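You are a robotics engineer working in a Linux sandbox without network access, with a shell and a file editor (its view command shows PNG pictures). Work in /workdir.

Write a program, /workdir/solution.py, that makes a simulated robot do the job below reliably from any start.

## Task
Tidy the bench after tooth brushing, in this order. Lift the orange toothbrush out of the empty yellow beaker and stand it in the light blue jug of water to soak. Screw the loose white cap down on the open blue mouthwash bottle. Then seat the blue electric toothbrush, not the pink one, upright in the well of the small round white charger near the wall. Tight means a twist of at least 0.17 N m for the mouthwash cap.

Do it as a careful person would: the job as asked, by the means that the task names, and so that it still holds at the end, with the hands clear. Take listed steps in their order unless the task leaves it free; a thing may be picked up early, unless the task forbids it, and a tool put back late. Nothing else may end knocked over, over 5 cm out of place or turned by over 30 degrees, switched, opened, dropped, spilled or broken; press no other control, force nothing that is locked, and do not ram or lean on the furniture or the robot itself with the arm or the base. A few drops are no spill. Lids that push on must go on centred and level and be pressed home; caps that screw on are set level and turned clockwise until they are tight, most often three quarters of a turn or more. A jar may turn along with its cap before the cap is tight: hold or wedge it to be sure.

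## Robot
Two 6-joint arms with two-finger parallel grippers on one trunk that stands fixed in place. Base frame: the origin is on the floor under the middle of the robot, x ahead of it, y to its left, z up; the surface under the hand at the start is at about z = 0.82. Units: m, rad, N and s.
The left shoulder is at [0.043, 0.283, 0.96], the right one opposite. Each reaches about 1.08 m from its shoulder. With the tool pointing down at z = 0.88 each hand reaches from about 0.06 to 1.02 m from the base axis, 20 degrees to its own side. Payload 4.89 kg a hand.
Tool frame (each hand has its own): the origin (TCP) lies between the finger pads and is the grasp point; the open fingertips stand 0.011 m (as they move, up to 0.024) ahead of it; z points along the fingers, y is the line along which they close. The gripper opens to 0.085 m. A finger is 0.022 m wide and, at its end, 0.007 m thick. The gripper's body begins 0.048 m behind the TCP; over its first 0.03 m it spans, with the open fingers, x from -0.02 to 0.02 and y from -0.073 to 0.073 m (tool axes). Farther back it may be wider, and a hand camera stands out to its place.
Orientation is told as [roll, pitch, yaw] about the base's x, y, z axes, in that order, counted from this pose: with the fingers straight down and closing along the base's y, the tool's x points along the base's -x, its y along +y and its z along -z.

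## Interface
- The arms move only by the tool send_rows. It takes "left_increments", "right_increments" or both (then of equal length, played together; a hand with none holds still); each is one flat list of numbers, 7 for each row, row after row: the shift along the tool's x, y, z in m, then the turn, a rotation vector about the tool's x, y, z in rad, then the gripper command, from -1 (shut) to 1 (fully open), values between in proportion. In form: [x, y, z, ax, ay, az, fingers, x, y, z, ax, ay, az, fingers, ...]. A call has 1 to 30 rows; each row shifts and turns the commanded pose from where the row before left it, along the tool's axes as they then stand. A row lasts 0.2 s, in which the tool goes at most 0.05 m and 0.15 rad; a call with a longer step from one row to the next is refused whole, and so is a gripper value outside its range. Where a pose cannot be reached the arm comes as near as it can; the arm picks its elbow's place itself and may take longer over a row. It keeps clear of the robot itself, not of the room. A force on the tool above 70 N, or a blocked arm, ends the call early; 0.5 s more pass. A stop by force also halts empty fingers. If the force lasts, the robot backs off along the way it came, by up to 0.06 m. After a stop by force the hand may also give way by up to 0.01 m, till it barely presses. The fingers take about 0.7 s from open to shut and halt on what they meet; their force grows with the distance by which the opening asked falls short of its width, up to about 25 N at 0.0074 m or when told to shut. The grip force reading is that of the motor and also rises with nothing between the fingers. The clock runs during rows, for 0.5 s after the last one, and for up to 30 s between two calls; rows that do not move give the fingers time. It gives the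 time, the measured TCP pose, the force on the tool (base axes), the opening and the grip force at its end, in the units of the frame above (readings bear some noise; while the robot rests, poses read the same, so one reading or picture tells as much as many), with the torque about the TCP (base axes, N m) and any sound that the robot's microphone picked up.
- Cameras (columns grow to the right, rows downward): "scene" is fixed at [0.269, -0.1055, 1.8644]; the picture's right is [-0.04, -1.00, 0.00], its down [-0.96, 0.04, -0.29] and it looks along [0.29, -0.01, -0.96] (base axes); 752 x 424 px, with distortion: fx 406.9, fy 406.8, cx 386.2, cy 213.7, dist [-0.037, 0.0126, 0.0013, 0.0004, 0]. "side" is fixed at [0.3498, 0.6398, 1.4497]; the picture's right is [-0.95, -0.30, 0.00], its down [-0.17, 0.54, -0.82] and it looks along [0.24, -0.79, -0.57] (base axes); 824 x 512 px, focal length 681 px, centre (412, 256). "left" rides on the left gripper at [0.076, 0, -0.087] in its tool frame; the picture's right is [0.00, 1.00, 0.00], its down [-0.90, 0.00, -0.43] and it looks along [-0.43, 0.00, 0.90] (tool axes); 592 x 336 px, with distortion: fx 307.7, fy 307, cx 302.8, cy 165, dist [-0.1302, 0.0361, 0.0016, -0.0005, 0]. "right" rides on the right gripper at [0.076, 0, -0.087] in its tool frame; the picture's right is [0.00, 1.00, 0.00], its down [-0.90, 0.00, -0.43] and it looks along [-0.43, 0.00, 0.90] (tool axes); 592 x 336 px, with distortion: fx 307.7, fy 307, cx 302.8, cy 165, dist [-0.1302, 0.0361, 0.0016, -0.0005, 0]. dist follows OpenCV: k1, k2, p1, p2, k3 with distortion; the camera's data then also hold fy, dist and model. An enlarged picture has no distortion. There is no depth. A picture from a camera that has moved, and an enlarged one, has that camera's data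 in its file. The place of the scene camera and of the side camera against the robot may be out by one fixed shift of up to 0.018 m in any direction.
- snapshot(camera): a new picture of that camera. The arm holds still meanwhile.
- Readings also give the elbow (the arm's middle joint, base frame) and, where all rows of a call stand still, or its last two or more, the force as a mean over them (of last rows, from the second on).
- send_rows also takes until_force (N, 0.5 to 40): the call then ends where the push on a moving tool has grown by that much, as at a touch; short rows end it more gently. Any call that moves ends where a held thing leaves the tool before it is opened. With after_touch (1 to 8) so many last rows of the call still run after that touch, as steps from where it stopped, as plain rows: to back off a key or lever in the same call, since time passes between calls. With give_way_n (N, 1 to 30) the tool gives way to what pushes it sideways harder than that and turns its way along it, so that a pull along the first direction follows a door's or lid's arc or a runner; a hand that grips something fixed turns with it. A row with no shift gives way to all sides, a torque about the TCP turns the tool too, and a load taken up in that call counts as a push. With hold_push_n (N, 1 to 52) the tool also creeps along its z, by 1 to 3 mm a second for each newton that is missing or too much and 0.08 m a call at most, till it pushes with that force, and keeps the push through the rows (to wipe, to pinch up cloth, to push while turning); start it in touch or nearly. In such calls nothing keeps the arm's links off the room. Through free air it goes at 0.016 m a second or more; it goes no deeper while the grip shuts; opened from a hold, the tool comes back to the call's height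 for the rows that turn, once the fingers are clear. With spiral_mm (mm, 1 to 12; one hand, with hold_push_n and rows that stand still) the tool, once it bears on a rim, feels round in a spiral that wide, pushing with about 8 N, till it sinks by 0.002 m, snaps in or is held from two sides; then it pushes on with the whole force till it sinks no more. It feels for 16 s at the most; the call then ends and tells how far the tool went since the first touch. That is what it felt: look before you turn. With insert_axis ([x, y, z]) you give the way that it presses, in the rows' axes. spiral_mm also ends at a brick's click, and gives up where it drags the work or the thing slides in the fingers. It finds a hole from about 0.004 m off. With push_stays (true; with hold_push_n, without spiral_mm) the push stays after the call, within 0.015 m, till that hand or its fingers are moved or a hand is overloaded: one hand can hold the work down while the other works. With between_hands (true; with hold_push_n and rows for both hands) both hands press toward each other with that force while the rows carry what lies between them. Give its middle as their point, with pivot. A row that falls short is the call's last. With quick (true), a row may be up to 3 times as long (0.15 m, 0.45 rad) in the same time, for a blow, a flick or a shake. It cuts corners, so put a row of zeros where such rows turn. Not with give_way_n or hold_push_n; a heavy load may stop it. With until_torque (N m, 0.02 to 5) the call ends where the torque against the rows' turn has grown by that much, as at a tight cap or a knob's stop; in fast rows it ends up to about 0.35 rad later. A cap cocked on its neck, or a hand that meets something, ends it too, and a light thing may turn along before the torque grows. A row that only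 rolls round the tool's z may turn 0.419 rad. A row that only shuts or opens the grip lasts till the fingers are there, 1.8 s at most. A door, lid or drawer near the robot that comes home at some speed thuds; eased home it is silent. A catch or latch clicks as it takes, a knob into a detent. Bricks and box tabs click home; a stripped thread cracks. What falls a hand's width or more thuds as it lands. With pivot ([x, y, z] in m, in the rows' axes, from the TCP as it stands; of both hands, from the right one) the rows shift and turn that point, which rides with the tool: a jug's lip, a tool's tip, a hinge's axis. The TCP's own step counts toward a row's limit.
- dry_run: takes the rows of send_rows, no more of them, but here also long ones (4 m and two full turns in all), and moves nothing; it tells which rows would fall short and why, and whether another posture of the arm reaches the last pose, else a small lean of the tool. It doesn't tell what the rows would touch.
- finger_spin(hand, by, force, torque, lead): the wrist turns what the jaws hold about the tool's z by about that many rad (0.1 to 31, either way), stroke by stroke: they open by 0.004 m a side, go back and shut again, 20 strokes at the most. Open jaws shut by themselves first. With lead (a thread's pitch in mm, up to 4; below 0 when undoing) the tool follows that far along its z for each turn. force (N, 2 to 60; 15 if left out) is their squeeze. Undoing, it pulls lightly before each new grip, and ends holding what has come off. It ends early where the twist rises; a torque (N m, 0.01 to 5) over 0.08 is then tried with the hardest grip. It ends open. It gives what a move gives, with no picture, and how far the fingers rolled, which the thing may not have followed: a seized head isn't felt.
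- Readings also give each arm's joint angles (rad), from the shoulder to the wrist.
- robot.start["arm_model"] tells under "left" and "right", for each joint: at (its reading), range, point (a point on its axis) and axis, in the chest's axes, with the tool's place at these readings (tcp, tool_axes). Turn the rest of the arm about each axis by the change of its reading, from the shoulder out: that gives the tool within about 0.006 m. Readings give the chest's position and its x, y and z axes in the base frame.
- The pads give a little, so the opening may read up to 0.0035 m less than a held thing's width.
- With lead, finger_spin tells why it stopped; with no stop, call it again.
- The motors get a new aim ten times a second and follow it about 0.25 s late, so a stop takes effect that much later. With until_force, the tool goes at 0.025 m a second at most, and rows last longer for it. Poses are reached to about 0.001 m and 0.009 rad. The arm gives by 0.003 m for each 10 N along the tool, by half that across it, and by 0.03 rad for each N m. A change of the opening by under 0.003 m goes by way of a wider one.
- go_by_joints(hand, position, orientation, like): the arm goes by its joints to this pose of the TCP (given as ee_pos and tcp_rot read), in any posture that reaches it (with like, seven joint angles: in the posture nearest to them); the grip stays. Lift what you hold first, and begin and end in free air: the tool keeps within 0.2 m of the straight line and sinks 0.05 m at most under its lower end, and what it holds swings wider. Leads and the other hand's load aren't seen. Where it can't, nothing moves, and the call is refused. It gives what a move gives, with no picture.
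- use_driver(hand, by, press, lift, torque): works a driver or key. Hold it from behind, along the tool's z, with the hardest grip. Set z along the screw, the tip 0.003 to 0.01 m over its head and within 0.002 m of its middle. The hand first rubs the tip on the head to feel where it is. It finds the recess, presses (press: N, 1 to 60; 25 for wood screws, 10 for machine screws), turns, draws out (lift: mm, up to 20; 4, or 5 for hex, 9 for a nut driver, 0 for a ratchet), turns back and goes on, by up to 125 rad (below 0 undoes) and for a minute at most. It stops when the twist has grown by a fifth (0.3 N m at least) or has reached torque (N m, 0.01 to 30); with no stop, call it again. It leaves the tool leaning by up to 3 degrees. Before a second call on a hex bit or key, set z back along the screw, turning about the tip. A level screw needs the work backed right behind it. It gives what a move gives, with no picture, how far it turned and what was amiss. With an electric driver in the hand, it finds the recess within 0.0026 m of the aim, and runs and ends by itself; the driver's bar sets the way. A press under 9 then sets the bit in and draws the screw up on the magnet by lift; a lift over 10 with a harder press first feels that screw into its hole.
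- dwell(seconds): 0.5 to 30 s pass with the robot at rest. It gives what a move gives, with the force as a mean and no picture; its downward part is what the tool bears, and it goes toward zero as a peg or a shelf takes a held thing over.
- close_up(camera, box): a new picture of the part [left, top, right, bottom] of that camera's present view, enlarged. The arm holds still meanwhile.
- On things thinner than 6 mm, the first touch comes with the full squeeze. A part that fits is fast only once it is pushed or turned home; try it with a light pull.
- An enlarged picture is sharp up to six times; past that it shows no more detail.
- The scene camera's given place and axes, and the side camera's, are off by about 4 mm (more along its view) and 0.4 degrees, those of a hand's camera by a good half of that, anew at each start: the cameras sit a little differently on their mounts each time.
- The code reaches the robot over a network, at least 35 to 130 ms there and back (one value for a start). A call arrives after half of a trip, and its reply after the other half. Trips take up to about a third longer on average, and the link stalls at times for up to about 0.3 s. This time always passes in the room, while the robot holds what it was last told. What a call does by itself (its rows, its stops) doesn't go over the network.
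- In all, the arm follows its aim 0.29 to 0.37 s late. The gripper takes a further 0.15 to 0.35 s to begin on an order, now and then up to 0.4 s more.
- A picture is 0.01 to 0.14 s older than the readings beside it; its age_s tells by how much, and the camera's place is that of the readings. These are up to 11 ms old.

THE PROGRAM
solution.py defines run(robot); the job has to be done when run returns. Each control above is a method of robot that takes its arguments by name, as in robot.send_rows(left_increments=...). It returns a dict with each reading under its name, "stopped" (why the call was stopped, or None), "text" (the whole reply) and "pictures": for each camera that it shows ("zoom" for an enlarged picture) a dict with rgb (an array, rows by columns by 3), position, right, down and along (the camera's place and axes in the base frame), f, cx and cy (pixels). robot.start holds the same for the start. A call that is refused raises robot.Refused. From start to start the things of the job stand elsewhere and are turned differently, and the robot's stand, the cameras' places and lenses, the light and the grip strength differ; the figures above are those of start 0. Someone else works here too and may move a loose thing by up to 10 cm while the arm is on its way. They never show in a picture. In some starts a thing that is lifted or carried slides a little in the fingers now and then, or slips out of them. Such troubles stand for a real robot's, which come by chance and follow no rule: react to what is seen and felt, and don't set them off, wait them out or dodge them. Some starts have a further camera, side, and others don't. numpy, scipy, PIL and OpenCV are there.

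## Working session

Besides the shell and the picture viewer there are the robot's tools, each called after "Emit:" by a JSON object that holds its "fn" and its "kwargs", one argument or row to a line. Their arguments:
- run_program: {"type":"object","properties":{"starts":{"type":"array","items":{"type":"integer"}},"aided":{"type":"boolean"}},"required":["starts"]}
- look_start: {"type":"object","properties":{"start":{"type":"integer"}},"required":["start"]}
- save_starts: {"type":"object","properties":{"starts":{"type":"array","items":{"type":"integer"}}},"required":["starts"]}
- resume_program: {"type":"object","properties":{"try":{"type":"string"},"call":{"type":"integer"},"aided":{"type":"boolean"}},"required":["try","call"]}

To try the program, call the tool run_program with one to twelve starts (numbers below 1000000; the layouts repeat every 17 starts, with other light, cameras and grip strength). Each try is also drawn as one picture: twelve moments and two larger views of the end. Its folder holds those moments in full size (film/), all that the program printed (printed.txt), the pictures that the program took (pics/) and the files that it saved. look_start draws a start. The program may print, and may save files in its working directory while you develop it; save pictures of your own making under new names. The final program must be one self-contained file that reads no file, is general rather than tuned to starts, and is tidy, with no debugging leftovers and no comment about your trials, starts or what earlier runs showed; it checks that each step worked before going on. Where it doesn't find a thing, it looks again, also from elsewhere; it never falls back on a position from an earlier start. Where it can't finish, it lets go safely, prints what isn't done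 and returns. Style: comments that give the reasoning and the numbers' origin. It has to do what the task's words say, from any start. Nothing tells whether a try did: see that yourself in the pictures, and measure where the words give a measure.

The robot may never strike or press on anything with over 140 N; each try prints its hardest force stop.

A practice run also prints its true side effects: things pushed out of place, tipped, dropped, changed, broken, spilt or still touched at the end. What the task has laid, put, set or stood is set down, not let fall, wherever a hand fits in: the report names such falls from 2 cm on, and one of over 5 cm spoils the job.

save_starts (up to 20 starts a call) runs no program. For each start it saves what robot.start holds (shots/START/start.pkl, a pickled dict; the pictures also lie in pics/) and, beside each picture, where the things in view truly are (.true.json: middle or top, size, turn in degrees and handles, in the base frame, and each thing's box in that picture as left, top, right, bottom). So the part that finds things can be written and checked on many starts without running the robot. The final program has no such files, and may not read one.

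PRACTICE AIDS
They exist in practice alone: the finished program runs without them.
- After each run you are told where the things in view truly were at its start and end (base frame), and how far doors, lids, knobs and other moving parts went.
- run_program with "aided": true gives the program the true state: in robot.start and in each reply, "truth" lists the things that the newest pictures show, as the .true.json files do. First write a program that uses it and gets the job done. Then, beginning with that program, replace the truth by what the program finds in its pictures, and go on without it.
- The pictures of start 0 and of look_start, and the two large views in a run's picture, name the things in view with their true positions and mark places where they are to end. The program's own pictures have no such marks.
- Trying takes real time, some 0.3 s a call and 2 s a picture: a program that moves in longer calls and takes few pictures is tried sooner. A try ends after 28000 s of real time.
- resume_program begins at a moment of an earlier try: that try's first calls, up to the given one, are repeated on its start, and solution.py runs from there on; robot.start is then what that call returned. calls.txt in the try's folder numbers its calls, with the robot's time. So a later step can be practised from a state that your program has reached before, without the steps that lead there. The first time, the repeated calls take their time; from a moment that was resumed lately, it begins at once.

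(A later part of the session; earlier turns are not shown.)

```bash
cd /workdir; ls; wc -l dev/*.py; cat tools/build.py
```

```text
dev
m.png
m1.png
m2.png
out
pics
runs
shots
solution.py
start0
tools
   111 dev/core.py
    27 dev/dbg.py
    68 dev/kin.py
   580 dev/p1_motion.py
    57 dev/p1b_things.py
   446 dev/p2_vision.py
   306 dev/p3_sight.py
   564 dev/p4_job.py
    29 dev/x1.py
    25 dev/x2.py
    23 dev/x3.py
    56 dev/x4.py
    21 dev/x5.py
    26 dev/x6.py
    18 dev/x7.py
  2357 total
"""build.py [final]: concatenate the parts into solution.py"""
import sys,re
s=''.join(open(f'/workdir/dev/{n}.py').read() for n in('p1_motion','dbg','p1b_things','p2_vision','p3_sight','p4_job'))
if 'final' in sys.argv: s=re.sub(r'^ *#DBG\n.*?^ *#END\n','',s,flags=re.S|re.M)
open('/workdir/solution.py','w').write(s);compile(s,'solution.py','exec');print(s.count('\n'),'lines')
```

```bash
cd /workdir; cat dev/p1_motion.py
```

```text
import contextlib
import functools
import itertools
import re
from typing import NamedTuple

import cv2
import numpy as np
from scipy import ndimage
from scipy.optimize import least_squares
from scipy.sparse.csgraph import dijkstra
from scipy.spatial import KDTree
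from scipy.spatial.distance import cdist
from scipy.spatial.transform import Rotation

# ---------------------------------------------------------------------------
# Geometry. A pose is (x, y, z, yaw, pitch): the fingers always close along a
# level line. Pitch 0 points them down; a positive pitch points them toward the
# heading `yaw` with the camera underneath, a negative one away from it with
# the camera on top.
# ---------------------------------------------------------------------------
deg = np.radians
UP = np.array([0.0, 0.0, 1.0])
FINGERS_DOWN = np.diag([-1.0, 1.0, -1.0])
BENCH = 0.82                                # height of the bench, from the brief
FULL_OPEN = 0.085
CAMERA_AT = np.array([0.076, 0.0, -0.087])  # hand camera in the tool frame
CAMERA_SQUINT = deg(25.5)                   # its view leans this far toward the fingers


class Trouble(Exception):
    """A step did not go as planned; the message says what was seen or felt."""


def unit(v):
    v = np.asarray(v, float)
    return v / np.linalg.norm(v, axis=-1, keepdims=True)


def turn(axis, angle):
    """Rotation matrix about an axis, or a stack of them for an array of angles."""
    return Rotation.from_rotvec(np.multiply.outer(angle, np.asarray(axis, float))).as_matrix()


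def angle_about(axis, a, b):
    """The signed turn about `axis` that takes a to b."""
    def dot(u, v):
        return np.sum(u * v, -1)
    return np.arctan2(dot(np.cross(a, b), axis), dot(a, b) - dot(a, axis) * dot(b, axis))


def wrap(angle):
    return (angle + np.pi) % (2 * np.pi) - np.pi


def heading(angle):
    return np.array([np.cos(angle), np.sin(angle), 0.0])


def bearing(v):
    return np.arctan2(v[1], v[0])


def apart(a, b):
    """Level distance between two places."""
    return float(np.hypot(a[0] - b[0], a[1] - b[1]))


def make_pose(point, yaw, pitch):
    return np.array([*point, yaw, pitch], float)


def tool_axes(pose):
    pose = np.asarray(pose)
    return turn(UP, pose[..., 3]) @ turn([0, 1, 0], -pose[..., 4]) @ FINGERS_DOWN


def shifted(pose, by):
    return pose + np.concatenate([by, np.zeros_like(by)[..., :2]], -1)


def raised(pose, by):
    return shifted(pose, by * UP)


def backed(pose, by):
    """The pose drawn back along its own fingers."""
    return shifted(pose, -by * tool_axes(pose)[..., 2])


def camera_axes(pose):
    """Columns: the hand picture's right, its down, and the line of sight."""
    return tool_axes(pose) @ turn([0, 1, 0], -CAMERA_SQUINT) @ turn(UP, np.pi / 2)


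def view_pose(target, distance, yaw, slant):
    """The hand camera looks at `target`, its view slanted off plumb toward `yaw`."""
    pose = make_pose(target, yaw, slant - CAMERA_SQUINT)
    sight = np.sin(slant) * heading(yaw) - np.cos(slant) * UP
    return shifted(pose, -distance * sight - tool_axes(pose) @ CAMERA_AT)


def dense(way, step, swing):
    """Poses along straight legs through `way`, at most `step` m and `swing` rad apart."""
    out = [way[0]]
    for a, b in zip(way, way[1:]):
        count = max(np.linalg.norm((b - a)[:3]) / step, np.linalg.norm((b - a)[3:]) / swing)
        out.extend(np.linspace(a, b, int(np.ceil(max(count, 1))) + 1)[1:])
    return np.array(out)


# ---------------------------------------------------------------------------
# Clearance. The robot is a cloud of balls (x, y, z, radius); the things on the
# bench are upright posts (x, y, radius, top).
# ---------------------------------------------------------------------------
ROOMY = 0.04        # a gap beyond which more is no better
ENOUGH = 0.018      # a gap at which a place is as good as one in the open
NARROW = 0.004      # the least gap to pass: a little more than the map's error


def beads(a, b, radius, gap=None):
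    count = int(np.linalg.norm(np.subtract(b, a)) / (gap or 0.8 * radius)) + 2
    return np.c_[np.linspace(a, b, count), np.full(count, radius)]


def dots(points):
    """Each point as a cloud of one ball of no size."""
    return np.c_[points, np.zeros(len(points))][:, None]


def fingertip(width):
    """How far the tips stand ahead of the TCP: the linkage swings them forward as it shuts."""
    return np.interp(width, [0.03, 0.04, 0.06, 0.085], [0.024, 0.023, 0.019, 0.011])


@functools.lru_cache
def hand_balls(width):
    """The hand's outline in the tool frame, as measured in side and front views of it."""
    tip, half = fingertip(width), width / 2
    parts = [beads([0, 0, -0.125], [0, 0, -0.2], 0.042),              # body and flange
             beads([0, -0.022, -0.072], [0, 0.022, -0.072], 0.026),    # palm
             beads([-0.044, 0, -0.098], [-0.044, 0, -0.106], 0.024),   # cable box
             beads([0.04, 0, -0.12], [0.07, 0, -0.105], 0.008, 0.015),  # camera stalk
             [[0.081, 0, -0.098, 0.021]]]                              # camera
    for side in (1, -1):
        for x in (-0.005, 0.005):
            pad, root = [x, side * (half + 0.006), tip - 0.006], [x, side * (half + 0.007), tip - 0.036]
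            joint, knuckle = [x, side * (half + 0.022), tip - 0.05], [x, side * 0.058, tip - 0.092]
            parts += [beads(pad, root, 0.007, 0.011), beads(joint, knuckle, 0.012, 0.015),
                      [[x, side * (half + 0.007), tip - 0.048, 0.012]]]
    return np.vstack(parts)


def place(balls, origins, axes):
    """The balls carried to each of a stack of frames."""
    centres = np.einsum('nij,kj->nki', axes, balls[:, :3]) + origins[:, None]
    return np.concatenate([centres, np.broadcast_to(balls[:, 3:], centres.shape[:2] + (1,))], 2)


def nearby(balls, places, radii):
    """Which places come within ROOMY of the box around the balls; the rest need no test."""
    corners = balls.reshape(-1, 4)[:, :places.shape[1]]
    reach = (radii + balls[..., 3].max() + ROOMY)[:, None]
    return ((places > corners.min(0) - reach) & (places < corners.max(0) + reach)).all(1)


def gap_to_posts(balls, posts):
    posts = np.array(posts, float).reshape(-1, 4)
    x, y, radius, top = posts[nearby(balls, posts[:, :2], posts[:, 2])].T
    side, over = np.hypot(balls[..., :1] - x, balls[..., 1:2] - y) - radius, balls[..., 2:3] - top
    gap = np.where((side > 0) & (over > 0), np.hypot(side, over), np.maximum(side, over))
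    return (gap - balls[..., 3:]).min((-1, -2), initial=ROOMY)


def gap_to_balls(balls, others):
    others = others[nearby(balls, others[:, :3], others[:, 3])]
    gaps = cdist(balls.reshape(-1, 4)[:, :3], others[:, :3])
    gaps -= others[:, 3]
    return (gaps.min(1, initial=1).reshape(balls.shape[:-1]) - balls[..., 3]).min(-1, initial=ROOMY)


def clusters(points, cell, least):
    """The groups of at least `least` points whose cells touch, the largest first."""
    if len(points) < least:
        return []
    cells = ((points - points.min(0)) / cell).astype(int)
    filled = np.zeros(cells.max(0) + 1, bool)
    filled[tuple(cells.T)] = True
    labels = ndimage.label(filled, np.ones((3, 3, 3)))[0][tuple(cells.T)]
    sizes = np.bincount(labels)
    return [points[labels == label] for label in np.argsort(-sizes) if sizes[label] >= least]


class Linkage:
    """One arm's kinematics, from the arm_model that the robot gives."""
    JOINTS = [0, 1, 3, 4, 5, 6]             # the third of the seven readings is a dummy

    def __init__(self, model, chest):
        self.home, self.limits = np.array(model['at'])[self.JOINTS], np.array(model['range'])[self.JOINTS]
        self.points = p = np.array(model['point'])[self.JOINTS] + chest
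        self.axes = a = unit(np.array(model['axis'])[self.JOINTS])
        self.tcp = np.array(model['tcp']) + chest
        self.tool = Rotation.from_matrix(np.array(model['tool_axes']).T).as_matrix()
        self.wrist = w = p[4] + a[4] * ((p[5] - p[4]) @ a[4])    # where the last two axes cross
        elbow = p[2] + a[1] * ((p[1] - p[2]) @ a[1])

        def beyond(start, end):             # a joint's housing ends past the crossing of the axes
            return end + 0.018 * unit(end - start)
        # Upper arm and forearm are drawn as wide as the berth that the robot itself gives them.
        self.links = {1: np.vstack([beads(p[1], elbow, 0.1, 0.04), beads(elbow, p[2], 0.1, 0.04)]),
                      2: beads(p[2], p[3], 0.055),
                      3: beads(beyond(p[4], p[3]), p[4], 0.046),
                      4: np.vstack([beads(beyond(w, p[4]), w, 0.046), beads(p[5], beyond(p[5], w), 0.046)])}

    def balls(self, joints):
        axes, origins, out = np.tile(np.eye(3), (len(joints), 1, 1)), np.zeros((len(joints), 3)), []
        for i in range(5):
            step = turn(self.axes[i], joints[:, i] - self.home[i])
            origins = origins + np.einsum('nij,nj->ni', axes, self.points[i] - step @ self.points[i])
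            axes = axes @ step
            if i in self.links:
                out.append(place(self.links[i], origins, axes))
        return np.concatenate(out, 1)

    def solve(self, poses):
        """Joint angles for the poses in the posture of the start, and the room each has to spare."""
        p, a, across = self.points, self.axes, self.axes[1]

        def flat(v, axis):
            return v - np.multiply.outer(v @ axis, axis)
        spin = tool_axes(poses) @ self.tool.T
        # The wrist keeps a fixed offset from the plane of the arm, which gives the first joint.
        wrist = poses[:, :3] + spin @ (self.wrist - self.tcp) - p[0]
        offset = across @ (self.wrist - p[0]) / np.linalg.norm(flat(wrist, a[0]), axis=1)
        side = np.sign(angle_about(a[0], across, self.wrist - p[0]))
        base = angle_about(a[0], across, wrist) - side * np.arccos(offset.clip(-1, 1))
        undo = turn(a[0], -base)
        wrist, spin = np.einsum('nij,nj->ni', undo, wrist) + p[0], undo @ spin
        # The next three joints are parallel: their sum points the fifth axis square to the tool.
        total = angle_about(across, np.cross(across, a[5]), np.cross(across, spin @ a[5]))
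        reach = flat(wrist - turn(across, total) @ (self.wrist - p[4]) - p[1], across)
        upper, fore = flat(p[2] - p[1], across), flat(p[4] - p[2], across)
        bend = angle_about(across, upper, fore)
        cosine = (np.sum(reach ** 2, 1) - upper @ upper - fore @ fore) / (2 * np.sqrt(upper @ upper * (fore @ fore)))
        elbow = np.sign(bend) * np.arccos(cosine.clip(-1, 1)) - bend
        shoulder = angle_about(across, upper + turn(across, elbow) @ fore, reach)
        spin = turn(across, -total) @ spin
        fifth = angle_about(a[4], a[5], spin @ a[5])
        sixth = angle_about(a[5], a[4], turn(a[4], -fifth) @ spin @ a[4])
        joints = self.home + np.c_[base, shoulder, elbow * np.sign(across @ a[2]),
                                   (total - shoulder - elbow) * np.sign(across @ a[3]), fifth, sixth]
        middle = self.limits.mean(1)
        joints = wrap(joints - middle) + middle
        # Stay off the stops and off the singular postures: wrist over the base, fifth
        # joint straight, elbow straight. An angle counts as it would 0.3 m from its joint.
        stops = np.minimum(joints - self.limits[:, 0], self.limits[:, 1] - joints).min(1)
        angle = np.min([stops - 0.1, 0.75 - np.abs(offset), np.abs(np.sin(joints[:, 4])) - 0.22], 0)
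        stretch = np.linalg.norm(upper) + np.linalg.norm(fore) - np.linalg.norm(reach, axis=1)
        return joints, np.minimum(0.3 * angle, stretch - 0.005)

    def unwound(self, poses):
        """The poses with their yaw counted as the wrist rolls, so that no turn between them passes its stop."""
        rolled = (self.solve(poses)[0] - self.home)[:, [0, 5]] @ (self.axes[[0, 5]] @ UP)
        rolled += bearing(self.tool[:, 1]) - np.pi / 2
        return np.c_[poses[:, :3], rolled + wrap(poses[:, 3] - rolled), poses[:, 4]]


class Room:
    """What stands where: a map of the bench, and named posts for the things of the job."""
    CELL, CORNER, SHAPE = 0.006, np.array([0.05, -0.84, BENCH]), (195, 281, 70)
    MAST = (-0.02, 0.0, 0.06, 2.0)          # the robot's own camera mast

    def __init__(self):
        self.posts, self.points = {}, np.zeros((0, 3))
        self.wall, self.distance = np.inf, np.ones((1, 1, 1))

    def reset(self, points):
        """Begin anew with the points of a survey; the farthest of them lie on the wall."""
        self.posts, self.points = {}, points
        self.wall = np.median(points[points[:, 0] > np.percentile(points[:, 0], 99.5) - 0.04, 0])

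    def stand(self, thing, spot):
        self.posts[thing.name] = [(*spot[:2], *post) for post in thing.outline]

    def lay(self, rod, line):
        self.posts[rod.name] = [(x, y, r, z + r) for x, y, z, r in line.balls(rod)]

    def chart(self):
        """Map the points that belong to no named post; all that lies under a point counts as solid."""
        posts = [post for group in self.posts.values() for post in group]
        gaps = np.concatenate([gap_to_posts(dots(part), posts) for part in np.array_split(self.points, 30)])
        # Matching smears a thing's edge by up to 0.012 m, and raises the bench a little beside it.
        points = self.points[gaps > np.where(self.points[:, 2] < BENCH + 0.03, 0.03, 0.012)]
        # The stray points that are left come in specks of half the size of a brush head at most.
        self.points = points = np.vstack(clusters(points, 0.006, 60))
        cells = np.round((points - self.CORNER) / self.CELL).astype(int)
        cells = cells[((cells >= 0) & (cells < self.SHAPE)).all(1)]
        tops = np.full(self.SHAPE[:2], -1)
        np.maximum.at(tops, tuple(cells[:, :2].T), cells[:, 2])
        # The nearest solid cell lies in a cell's own layer or in one below.
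        layers = np.arange(self.SHAPE[2], dtype=np.float32)
        level = np.dstack([cv2.distanceTransform(np.uint8(tops < z), cv2.DIST_L2, cv2.DIST_MASK_PRECISE) for z in layers])
        self.distance = self.CELL * np.dstack([np.hypot(level[..., :int(z) + 1], z - layers[:int(z) + 1]).min(2) for z in layers])

    def gap(self, balls, skip=()):
        cells = np.moveaxis((balls[..., :3] - self.CORNER) / self.CELL, -1, 0)
        gap = (ndimage.map_coordinates(self.distance, cells, order=1, mode='nearest') - balls[..., 3]).min(-1)
        posts = [post for name, group in self.posts.items() if name not in skip for post in group]
        gap = np.minimum(gap, gap_to_posts(balls, [self.MAST, *posts]))
        if 'bench' not in skip:
            # The bench's height is known far better than the places of the things.
            gap = np.minimum(gap, (balls[..., 2] - balls[..., 3]).min(-1) - BENCH + 0.015)
        # The shelf stands 0.12 m out from the wall, its underside 0.43 m above the bench. It is
        # drawn larger, since the wall's points are the farthest seen and lie up to 0.012 m too deep.
        to_wall = self.wall - balls[..., 0]
        to_shelf = np.hypot((to_wall - 0.135).clip(0), (BENCH + 0.425 - balls[..., 2]).clip(0))
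        return np.minimum(gap, (np.minimum(to_wall, to_shelf) - balls[..., 3]).min(-1))


# ---------------------------------------------------------------------------
# Motion
# ---------------------------------------------------------------------------
class Link:
    """The line to the robot, with its newest readings."""

    def __init__(self, robot):
        self.robot, self.readings = robot, robot.start

    def call(self, name, **arguments):
        try:
            reply = getattr(self.robot, name)(**arguments)
        except self.robot.Refused as refusal:
            raise Trouble(f'{name} was refused: {refusal}') from refusal
        if 'left_ee_pos' in reply:
            self.readings = reply
        #DBG
        if reply.get('stopped'): print('   stopped:', reply['stopped'][:150])
        note_truth(reply); watch(self)
        #END
        return reply


class Arm:
    def __init__(self, name, link, room):
        self.name, self.link, self.room = name, link, room
        start = link.robot.start
        self.linkage = Linkage(start['arm_model'][name], np.array(start['chest position']))
        self.asked = FULL_OPEN      # the opening last commanded
        self.load = None            # balls of the held thing in the tool frame
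        self.other = None
        self.mount = np.zeros(6)    # the camera's shift and turn off its stated place
        self.tint = None            # the bench's colour in this camera
        self.side = 1 if name == 'left' else -1

    def read(self, what):
        return np.array(self.link.readings[f'{self.name}_{what}'], float)

    @property
    def width(self):
        return float(self.read('width'))

    @property
    def axes(self):
        return Rotation.from_euler('xyz', self.read('tcp_rot')).as_matrix() @ FINGERS_DOWN

    @property
    def pose(self):
        _, closing, along = self.axes.T
        yaw = bearing(closing) - np.pi / 2
        return make_pose(self.read('ee_pos'), wrap(yaw), np.arctan2(along @ heading(yaw), -along[2]))

    def to_tool(self, point):
        return (np.asarray(point) - self.read('ee_pos')) @ self.axes

    def to_base(self, point):
        return self.read('ee_pos') + np.asarray(point) @ self.axes.T

    # ----- planning -----
    def body(self, poses, width):
        """Balls of the arm and hand at each pose, and the room that the arm itself leaves there."""
        joints, spare = self.linkage.solve(poses)
        hand = place(hand_balls(width), poses[:, :3], tool_axes(poses))
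        base = self.linkage.points[0]
        room = np.minimum(spare, gap_to_posts(hand, [(*base[:2], 0.1, base[2] + 0.08)]))
        return np.concatenate([self.linkage.balls(joints), hand], 1), room

    @functools.lru_cache
    def body_at(self, pose, width):
        return self.body(np.array([pose]), width)[0][0]

    @property
    def balls(self):
        """The arm as it stands."""
        return self.body_at(tuple(self.pose), self.width)

    def bear(self, balls):
        """Note that the hand holds a thing that fills these balls now."""
        self.load = np.c_[self.to_tool(balls[:, :3]), balls[:, 3]]

    def carried(self, poses):
        """Balls of the held thing at each pose; none for an empty hand."""
        return place(np.zeros((0, 4)) if self.load is None else self.load, poses[:, :3], tool_axes(poses))

    def gaps(self, poses, width=None, skip=(), other=None):
        """Least distance at each pose to the room and to the other arm; below 0 where out of reach."""
        balls, room = self.body(poses, width or self.asked or self.width)
        gap = np.minimum(room, self.room.gap(balls, skip))
        if self.load is not None and 'load' not in skip:
            gap = np.minimum(gap, self.room.gap(self.carried(poses), (*skip, 'bench')))
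        if 'arm' not in skip:
            # The other arm's place is known exactly, and the balls of both are drawn generously.
            if other is None:
                other = np.vstack([self.other.balls, *self.other.carried(self.other.pose[None])])
            gap = np.minimum(gap, gap_to_balls(np.concatenate([balls, self.carried(poses)], 1), other) + 0.006)
        return gap

    def entry_gaps(self, poses, *details, **options):
        """Least gap on the last 0.06 m to each pose, along the fingers."""
        return np.min([self.gaps(backed(poses, by), *details, **options) for by in (0, 0.03, 0.06)], 0)

    def route(self, goal, narrow):
        """A way from here to the goal as (pose, least gap on the leg to it) for each leg, or None.

        The stations are the two ends, each also drawn back, drawn in and lifted. A leg
        costs its length, and more the narrower it is. It is taken to be as roomy as its
        stations till the cheapest way uses it; only then is it tested.
        """
        ends = np.array([self.pose, goal])
        offsets = itertools.product((0, 0.06), (0, 0.08, 0.18), (0, 0.04, 0.1, 0.17, 0.25, 0.33))
        inward = unit((self.linkage.points[0] - ends[:, :3]) * [1, 1, 0])
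        stations = self.linkage.unwound(np.vstack([shifted(backed(ends, back), drawn * inward + rise * UP)
                                                   for back, drawn, rise in offsets]))
        # Half way, high up and well within reach, the hand can make any turn.
        hub = make_pose([0.47, np.clip(ends[:, 1].mean(), -0.35, 0.35), 1.25], *stations[:2, 3:].mean(0))
        stations = np.vstack([stations, hub])
        room = self.gaps(stations)
        least = np.full((len(stations), 1), narrow)
        least[0] = min(narrow, room[0] - 0.002)         # it may begin as narrow as the arm now stands
        gaps, tested = np.minimum.outer(room, room), set()
        lengths = np.linalg.norm((stations[:, None] - stations) * [1, 1, 1, 0.12, 0.12], axis=2) + 0.02
        while len(tested) < 120:
            costs = np.where(gaps >= least, lengths * (1 + ((ROOMY - gaps) / 0.012).clip(0) ** 3), np.inf)
            before, path = dijkstra(costs, indices=0, return_predecessors=True)[1], [1]
            if before[1] < 0:
                break
            while path[0]:
                path.insert(0, before[path[0]])
            legs = list(zip(path, path[1:]))
            if tested.issuperset(legs):
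                balked = self.balks(stations[path])
                if balked is None:
                    return [(stations[b], gaps[a, b]) for a, b in legs]
                gaps[legs[balked]] = -np.inf
            for a, b in set(legs) - tested:
                gaps[a, b] = self.gaps(dense(stations[[a, b]], 0.015, 0.1)).min()
                tested.add((a, b))
        return None

    def balks(self, way):
        """The number of the first leg on which the robot itself says that it would fall short, or None."""
        count = 30 // (len(way) - 1)
        poses = np.vstack([np.linspace(a, b, count + 1)[1:] for a, b in zip(way, way[1:])])
        text = self.send(self.rows(poses), 'dry_run')['text']
        short = re.search(r'fall short: row (\d+)', text)
        #DBG
        if short: print('   balks', text[:60], text[text.index('('):][:70])
        #END
        return short and (int(short[1]) - 1) // count

    # ----- moving -----
    def rows(self, poses):
        """The steps from the measured pose through the poses, each along the tool's axes as they then stand."""
        point, axes, rows = self.read('ee_pos'), self.axes, []
        for pose, new in zip(poses, tool_axes(poses)):
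            rows.append([*(pose[:3] - point) @ axes, *Rotation.from_matrix(axes.T @ new).as_rotvec()])
            point, axes = pose[:3], new
        return rows

    def send(self, rows, control='send_rows', **options):
        grip = 2 * self.asked / FULL_OPEN - 1
        flat = [float(value) for row in rows for value in (*row, grip)]
        return self.link.call(control, **{f'{self.name}_increments': flat}, **options)

    def follow(self, way, step=0.04, swing=0.13, **options):
        """Play straight legs from the present pose through `way`; returns why it stopped, if it did."""
        poses = dense([make_pose(self.pose[:3], way[0][3] + wrap(self.pose[3] - way[0][3]), self.pose[4]), *way],
                      step, swing)[1:]
        # A call drifts by up to a fiftieth of its length, but starts from the measured pose. Of 12 steps,
        # or 29 tiny ones, that is little against the gap that set the step. A still row lets the arm settle.
        count = 12 if step > 0.005 else 29
        for first in range(0, len(poses), count):
            part = poses[first:first + count]
            stopped = self.send(self.rows(part) + [np.zeros(6)], **options)['stopped']
            if stopped or self.miss(part[-1]) > 0.007 + step / 4:
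                return stopped or 'it fell short'
        return None

    def miss(self, pose):
        """How far the hand is off a pose, a turn counting as it would 0.15 m from the TCP."""
        twist = Rotation.from_matrix(self.axes.T @ tool_axes(pose)).magnitude()
        return max(np.linalg.norm(pose[:3] - self.pose[:3]), 0.15 * twist)

    def move(self, *way, **options):
        stopped = self.follow(way, **options)
        if stopped:
            raise Trouble(f'the {self.name} arm did not arrive: {stopped}')

    def settle(self, pose, within=0.0008):
        """Long moves land 1 to 2 mm off, short ones 0.5 mm: creep onto the pose."""
        for _ in range(3):
            if self.miss(pose) < within:
                break
            self.move(pose)

    def try_travel(self, goal, narrow=NARROW):
        """Go to the goal if there is a clear way; says whether there was."""
        legs = self.route(goal, narrow)
        #DBG
        print(f'   {self.name} travel to', np.round(goal[:3], 3), np.degrees(goal[3:]).round(), 'gaps', legs and [round(float(g), 3) for _, g in legs], 't', self.link.readings['t'])
        #END
        for station, gap in legs or []:
            # Slow down where it is narrow, and with a load.
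            step = np.clip(gap + 0.008, 0.012, 0.04 if self.load is None else 0.025)
            way = dense([self.linkage.unwound(self.pose[None])[0], station], step, 3.3 * step)
            self.move(*way[1:], step=1.1 * step, swing=3.6 * step)
        return bool(legs)

    def travel(self, goal):
        self.travel_to_best(goal[None], np.zeros(1))

    def travel_to_best(self, poses, scores, narrow=NARROW):
        """Go to the best of the poses to which there is a way, if need be once the other arm has made room."""
        for _ in range(2):
            left = np.array(scores, float)
            for _ in range(8):
                best = int(np.argmax(left))
                if left[best] == -np.inf:
                    break
                if self.try_travel(poses[best], narrow):
                    return best
                # What blocks the way to one pose blocks that to its neighbours too.
                left[(np.linalg.norm((poses - poses[best])[:, :3], axis=1) < 0.1)
                     & (np.abs(wrap(poses[:, 3] - poses[best, 3])) < 0.4)] = -np.inf
            if self.other.load is not None or self.other.parked or not self.other.try_travel(self.other.berth):
                break
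        raise Trouble(f'there is no clear way for the {self.name} arm')

    @property
    def berth(self):
        """High up and out to its own side, clear of the bench and of the other arm's work."""
        return make_pose([0.35, 0.6 * self.side, 1.2], 0, 0)

    @property
    def parked(self):
        return self.miss(self.berth) < 0.01

    def park(self):
        if not self.parked:
            self.asked = FULL_OPEN
            self.travel(self.berth)

    def rise(self):
        """Straight up: the one way that is safe when the map is out of date."""
        way = np.array([raised(self.pose, by) for by in np.arange(0, 0.16, 0.01)])
        gaps = self.gaps(way)
        free = np.logical_and.accumulate((gaps > min(ROOMY / 2, gaps[0] - 0.002)) & (way[:, 2] < 1.2))
        if free[1]:
            self.move(way[free][-1], step=0.02)

    def set_fingers(self, width):
        self.asked = width
        self.send([np.zeros(6)] * 2)
        return self.width

    def feel_down(self, depth, force):
        """Sink by up to `depth` till the push grows by `force`; says whether it did.

        A stop takes effect 0.3 s late, so rows of 1.2 mm overshoot by under 2 mm.
        """
        return self.follow([raised(self.pose, -depth)], step=0.0012, until_force=force)
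```

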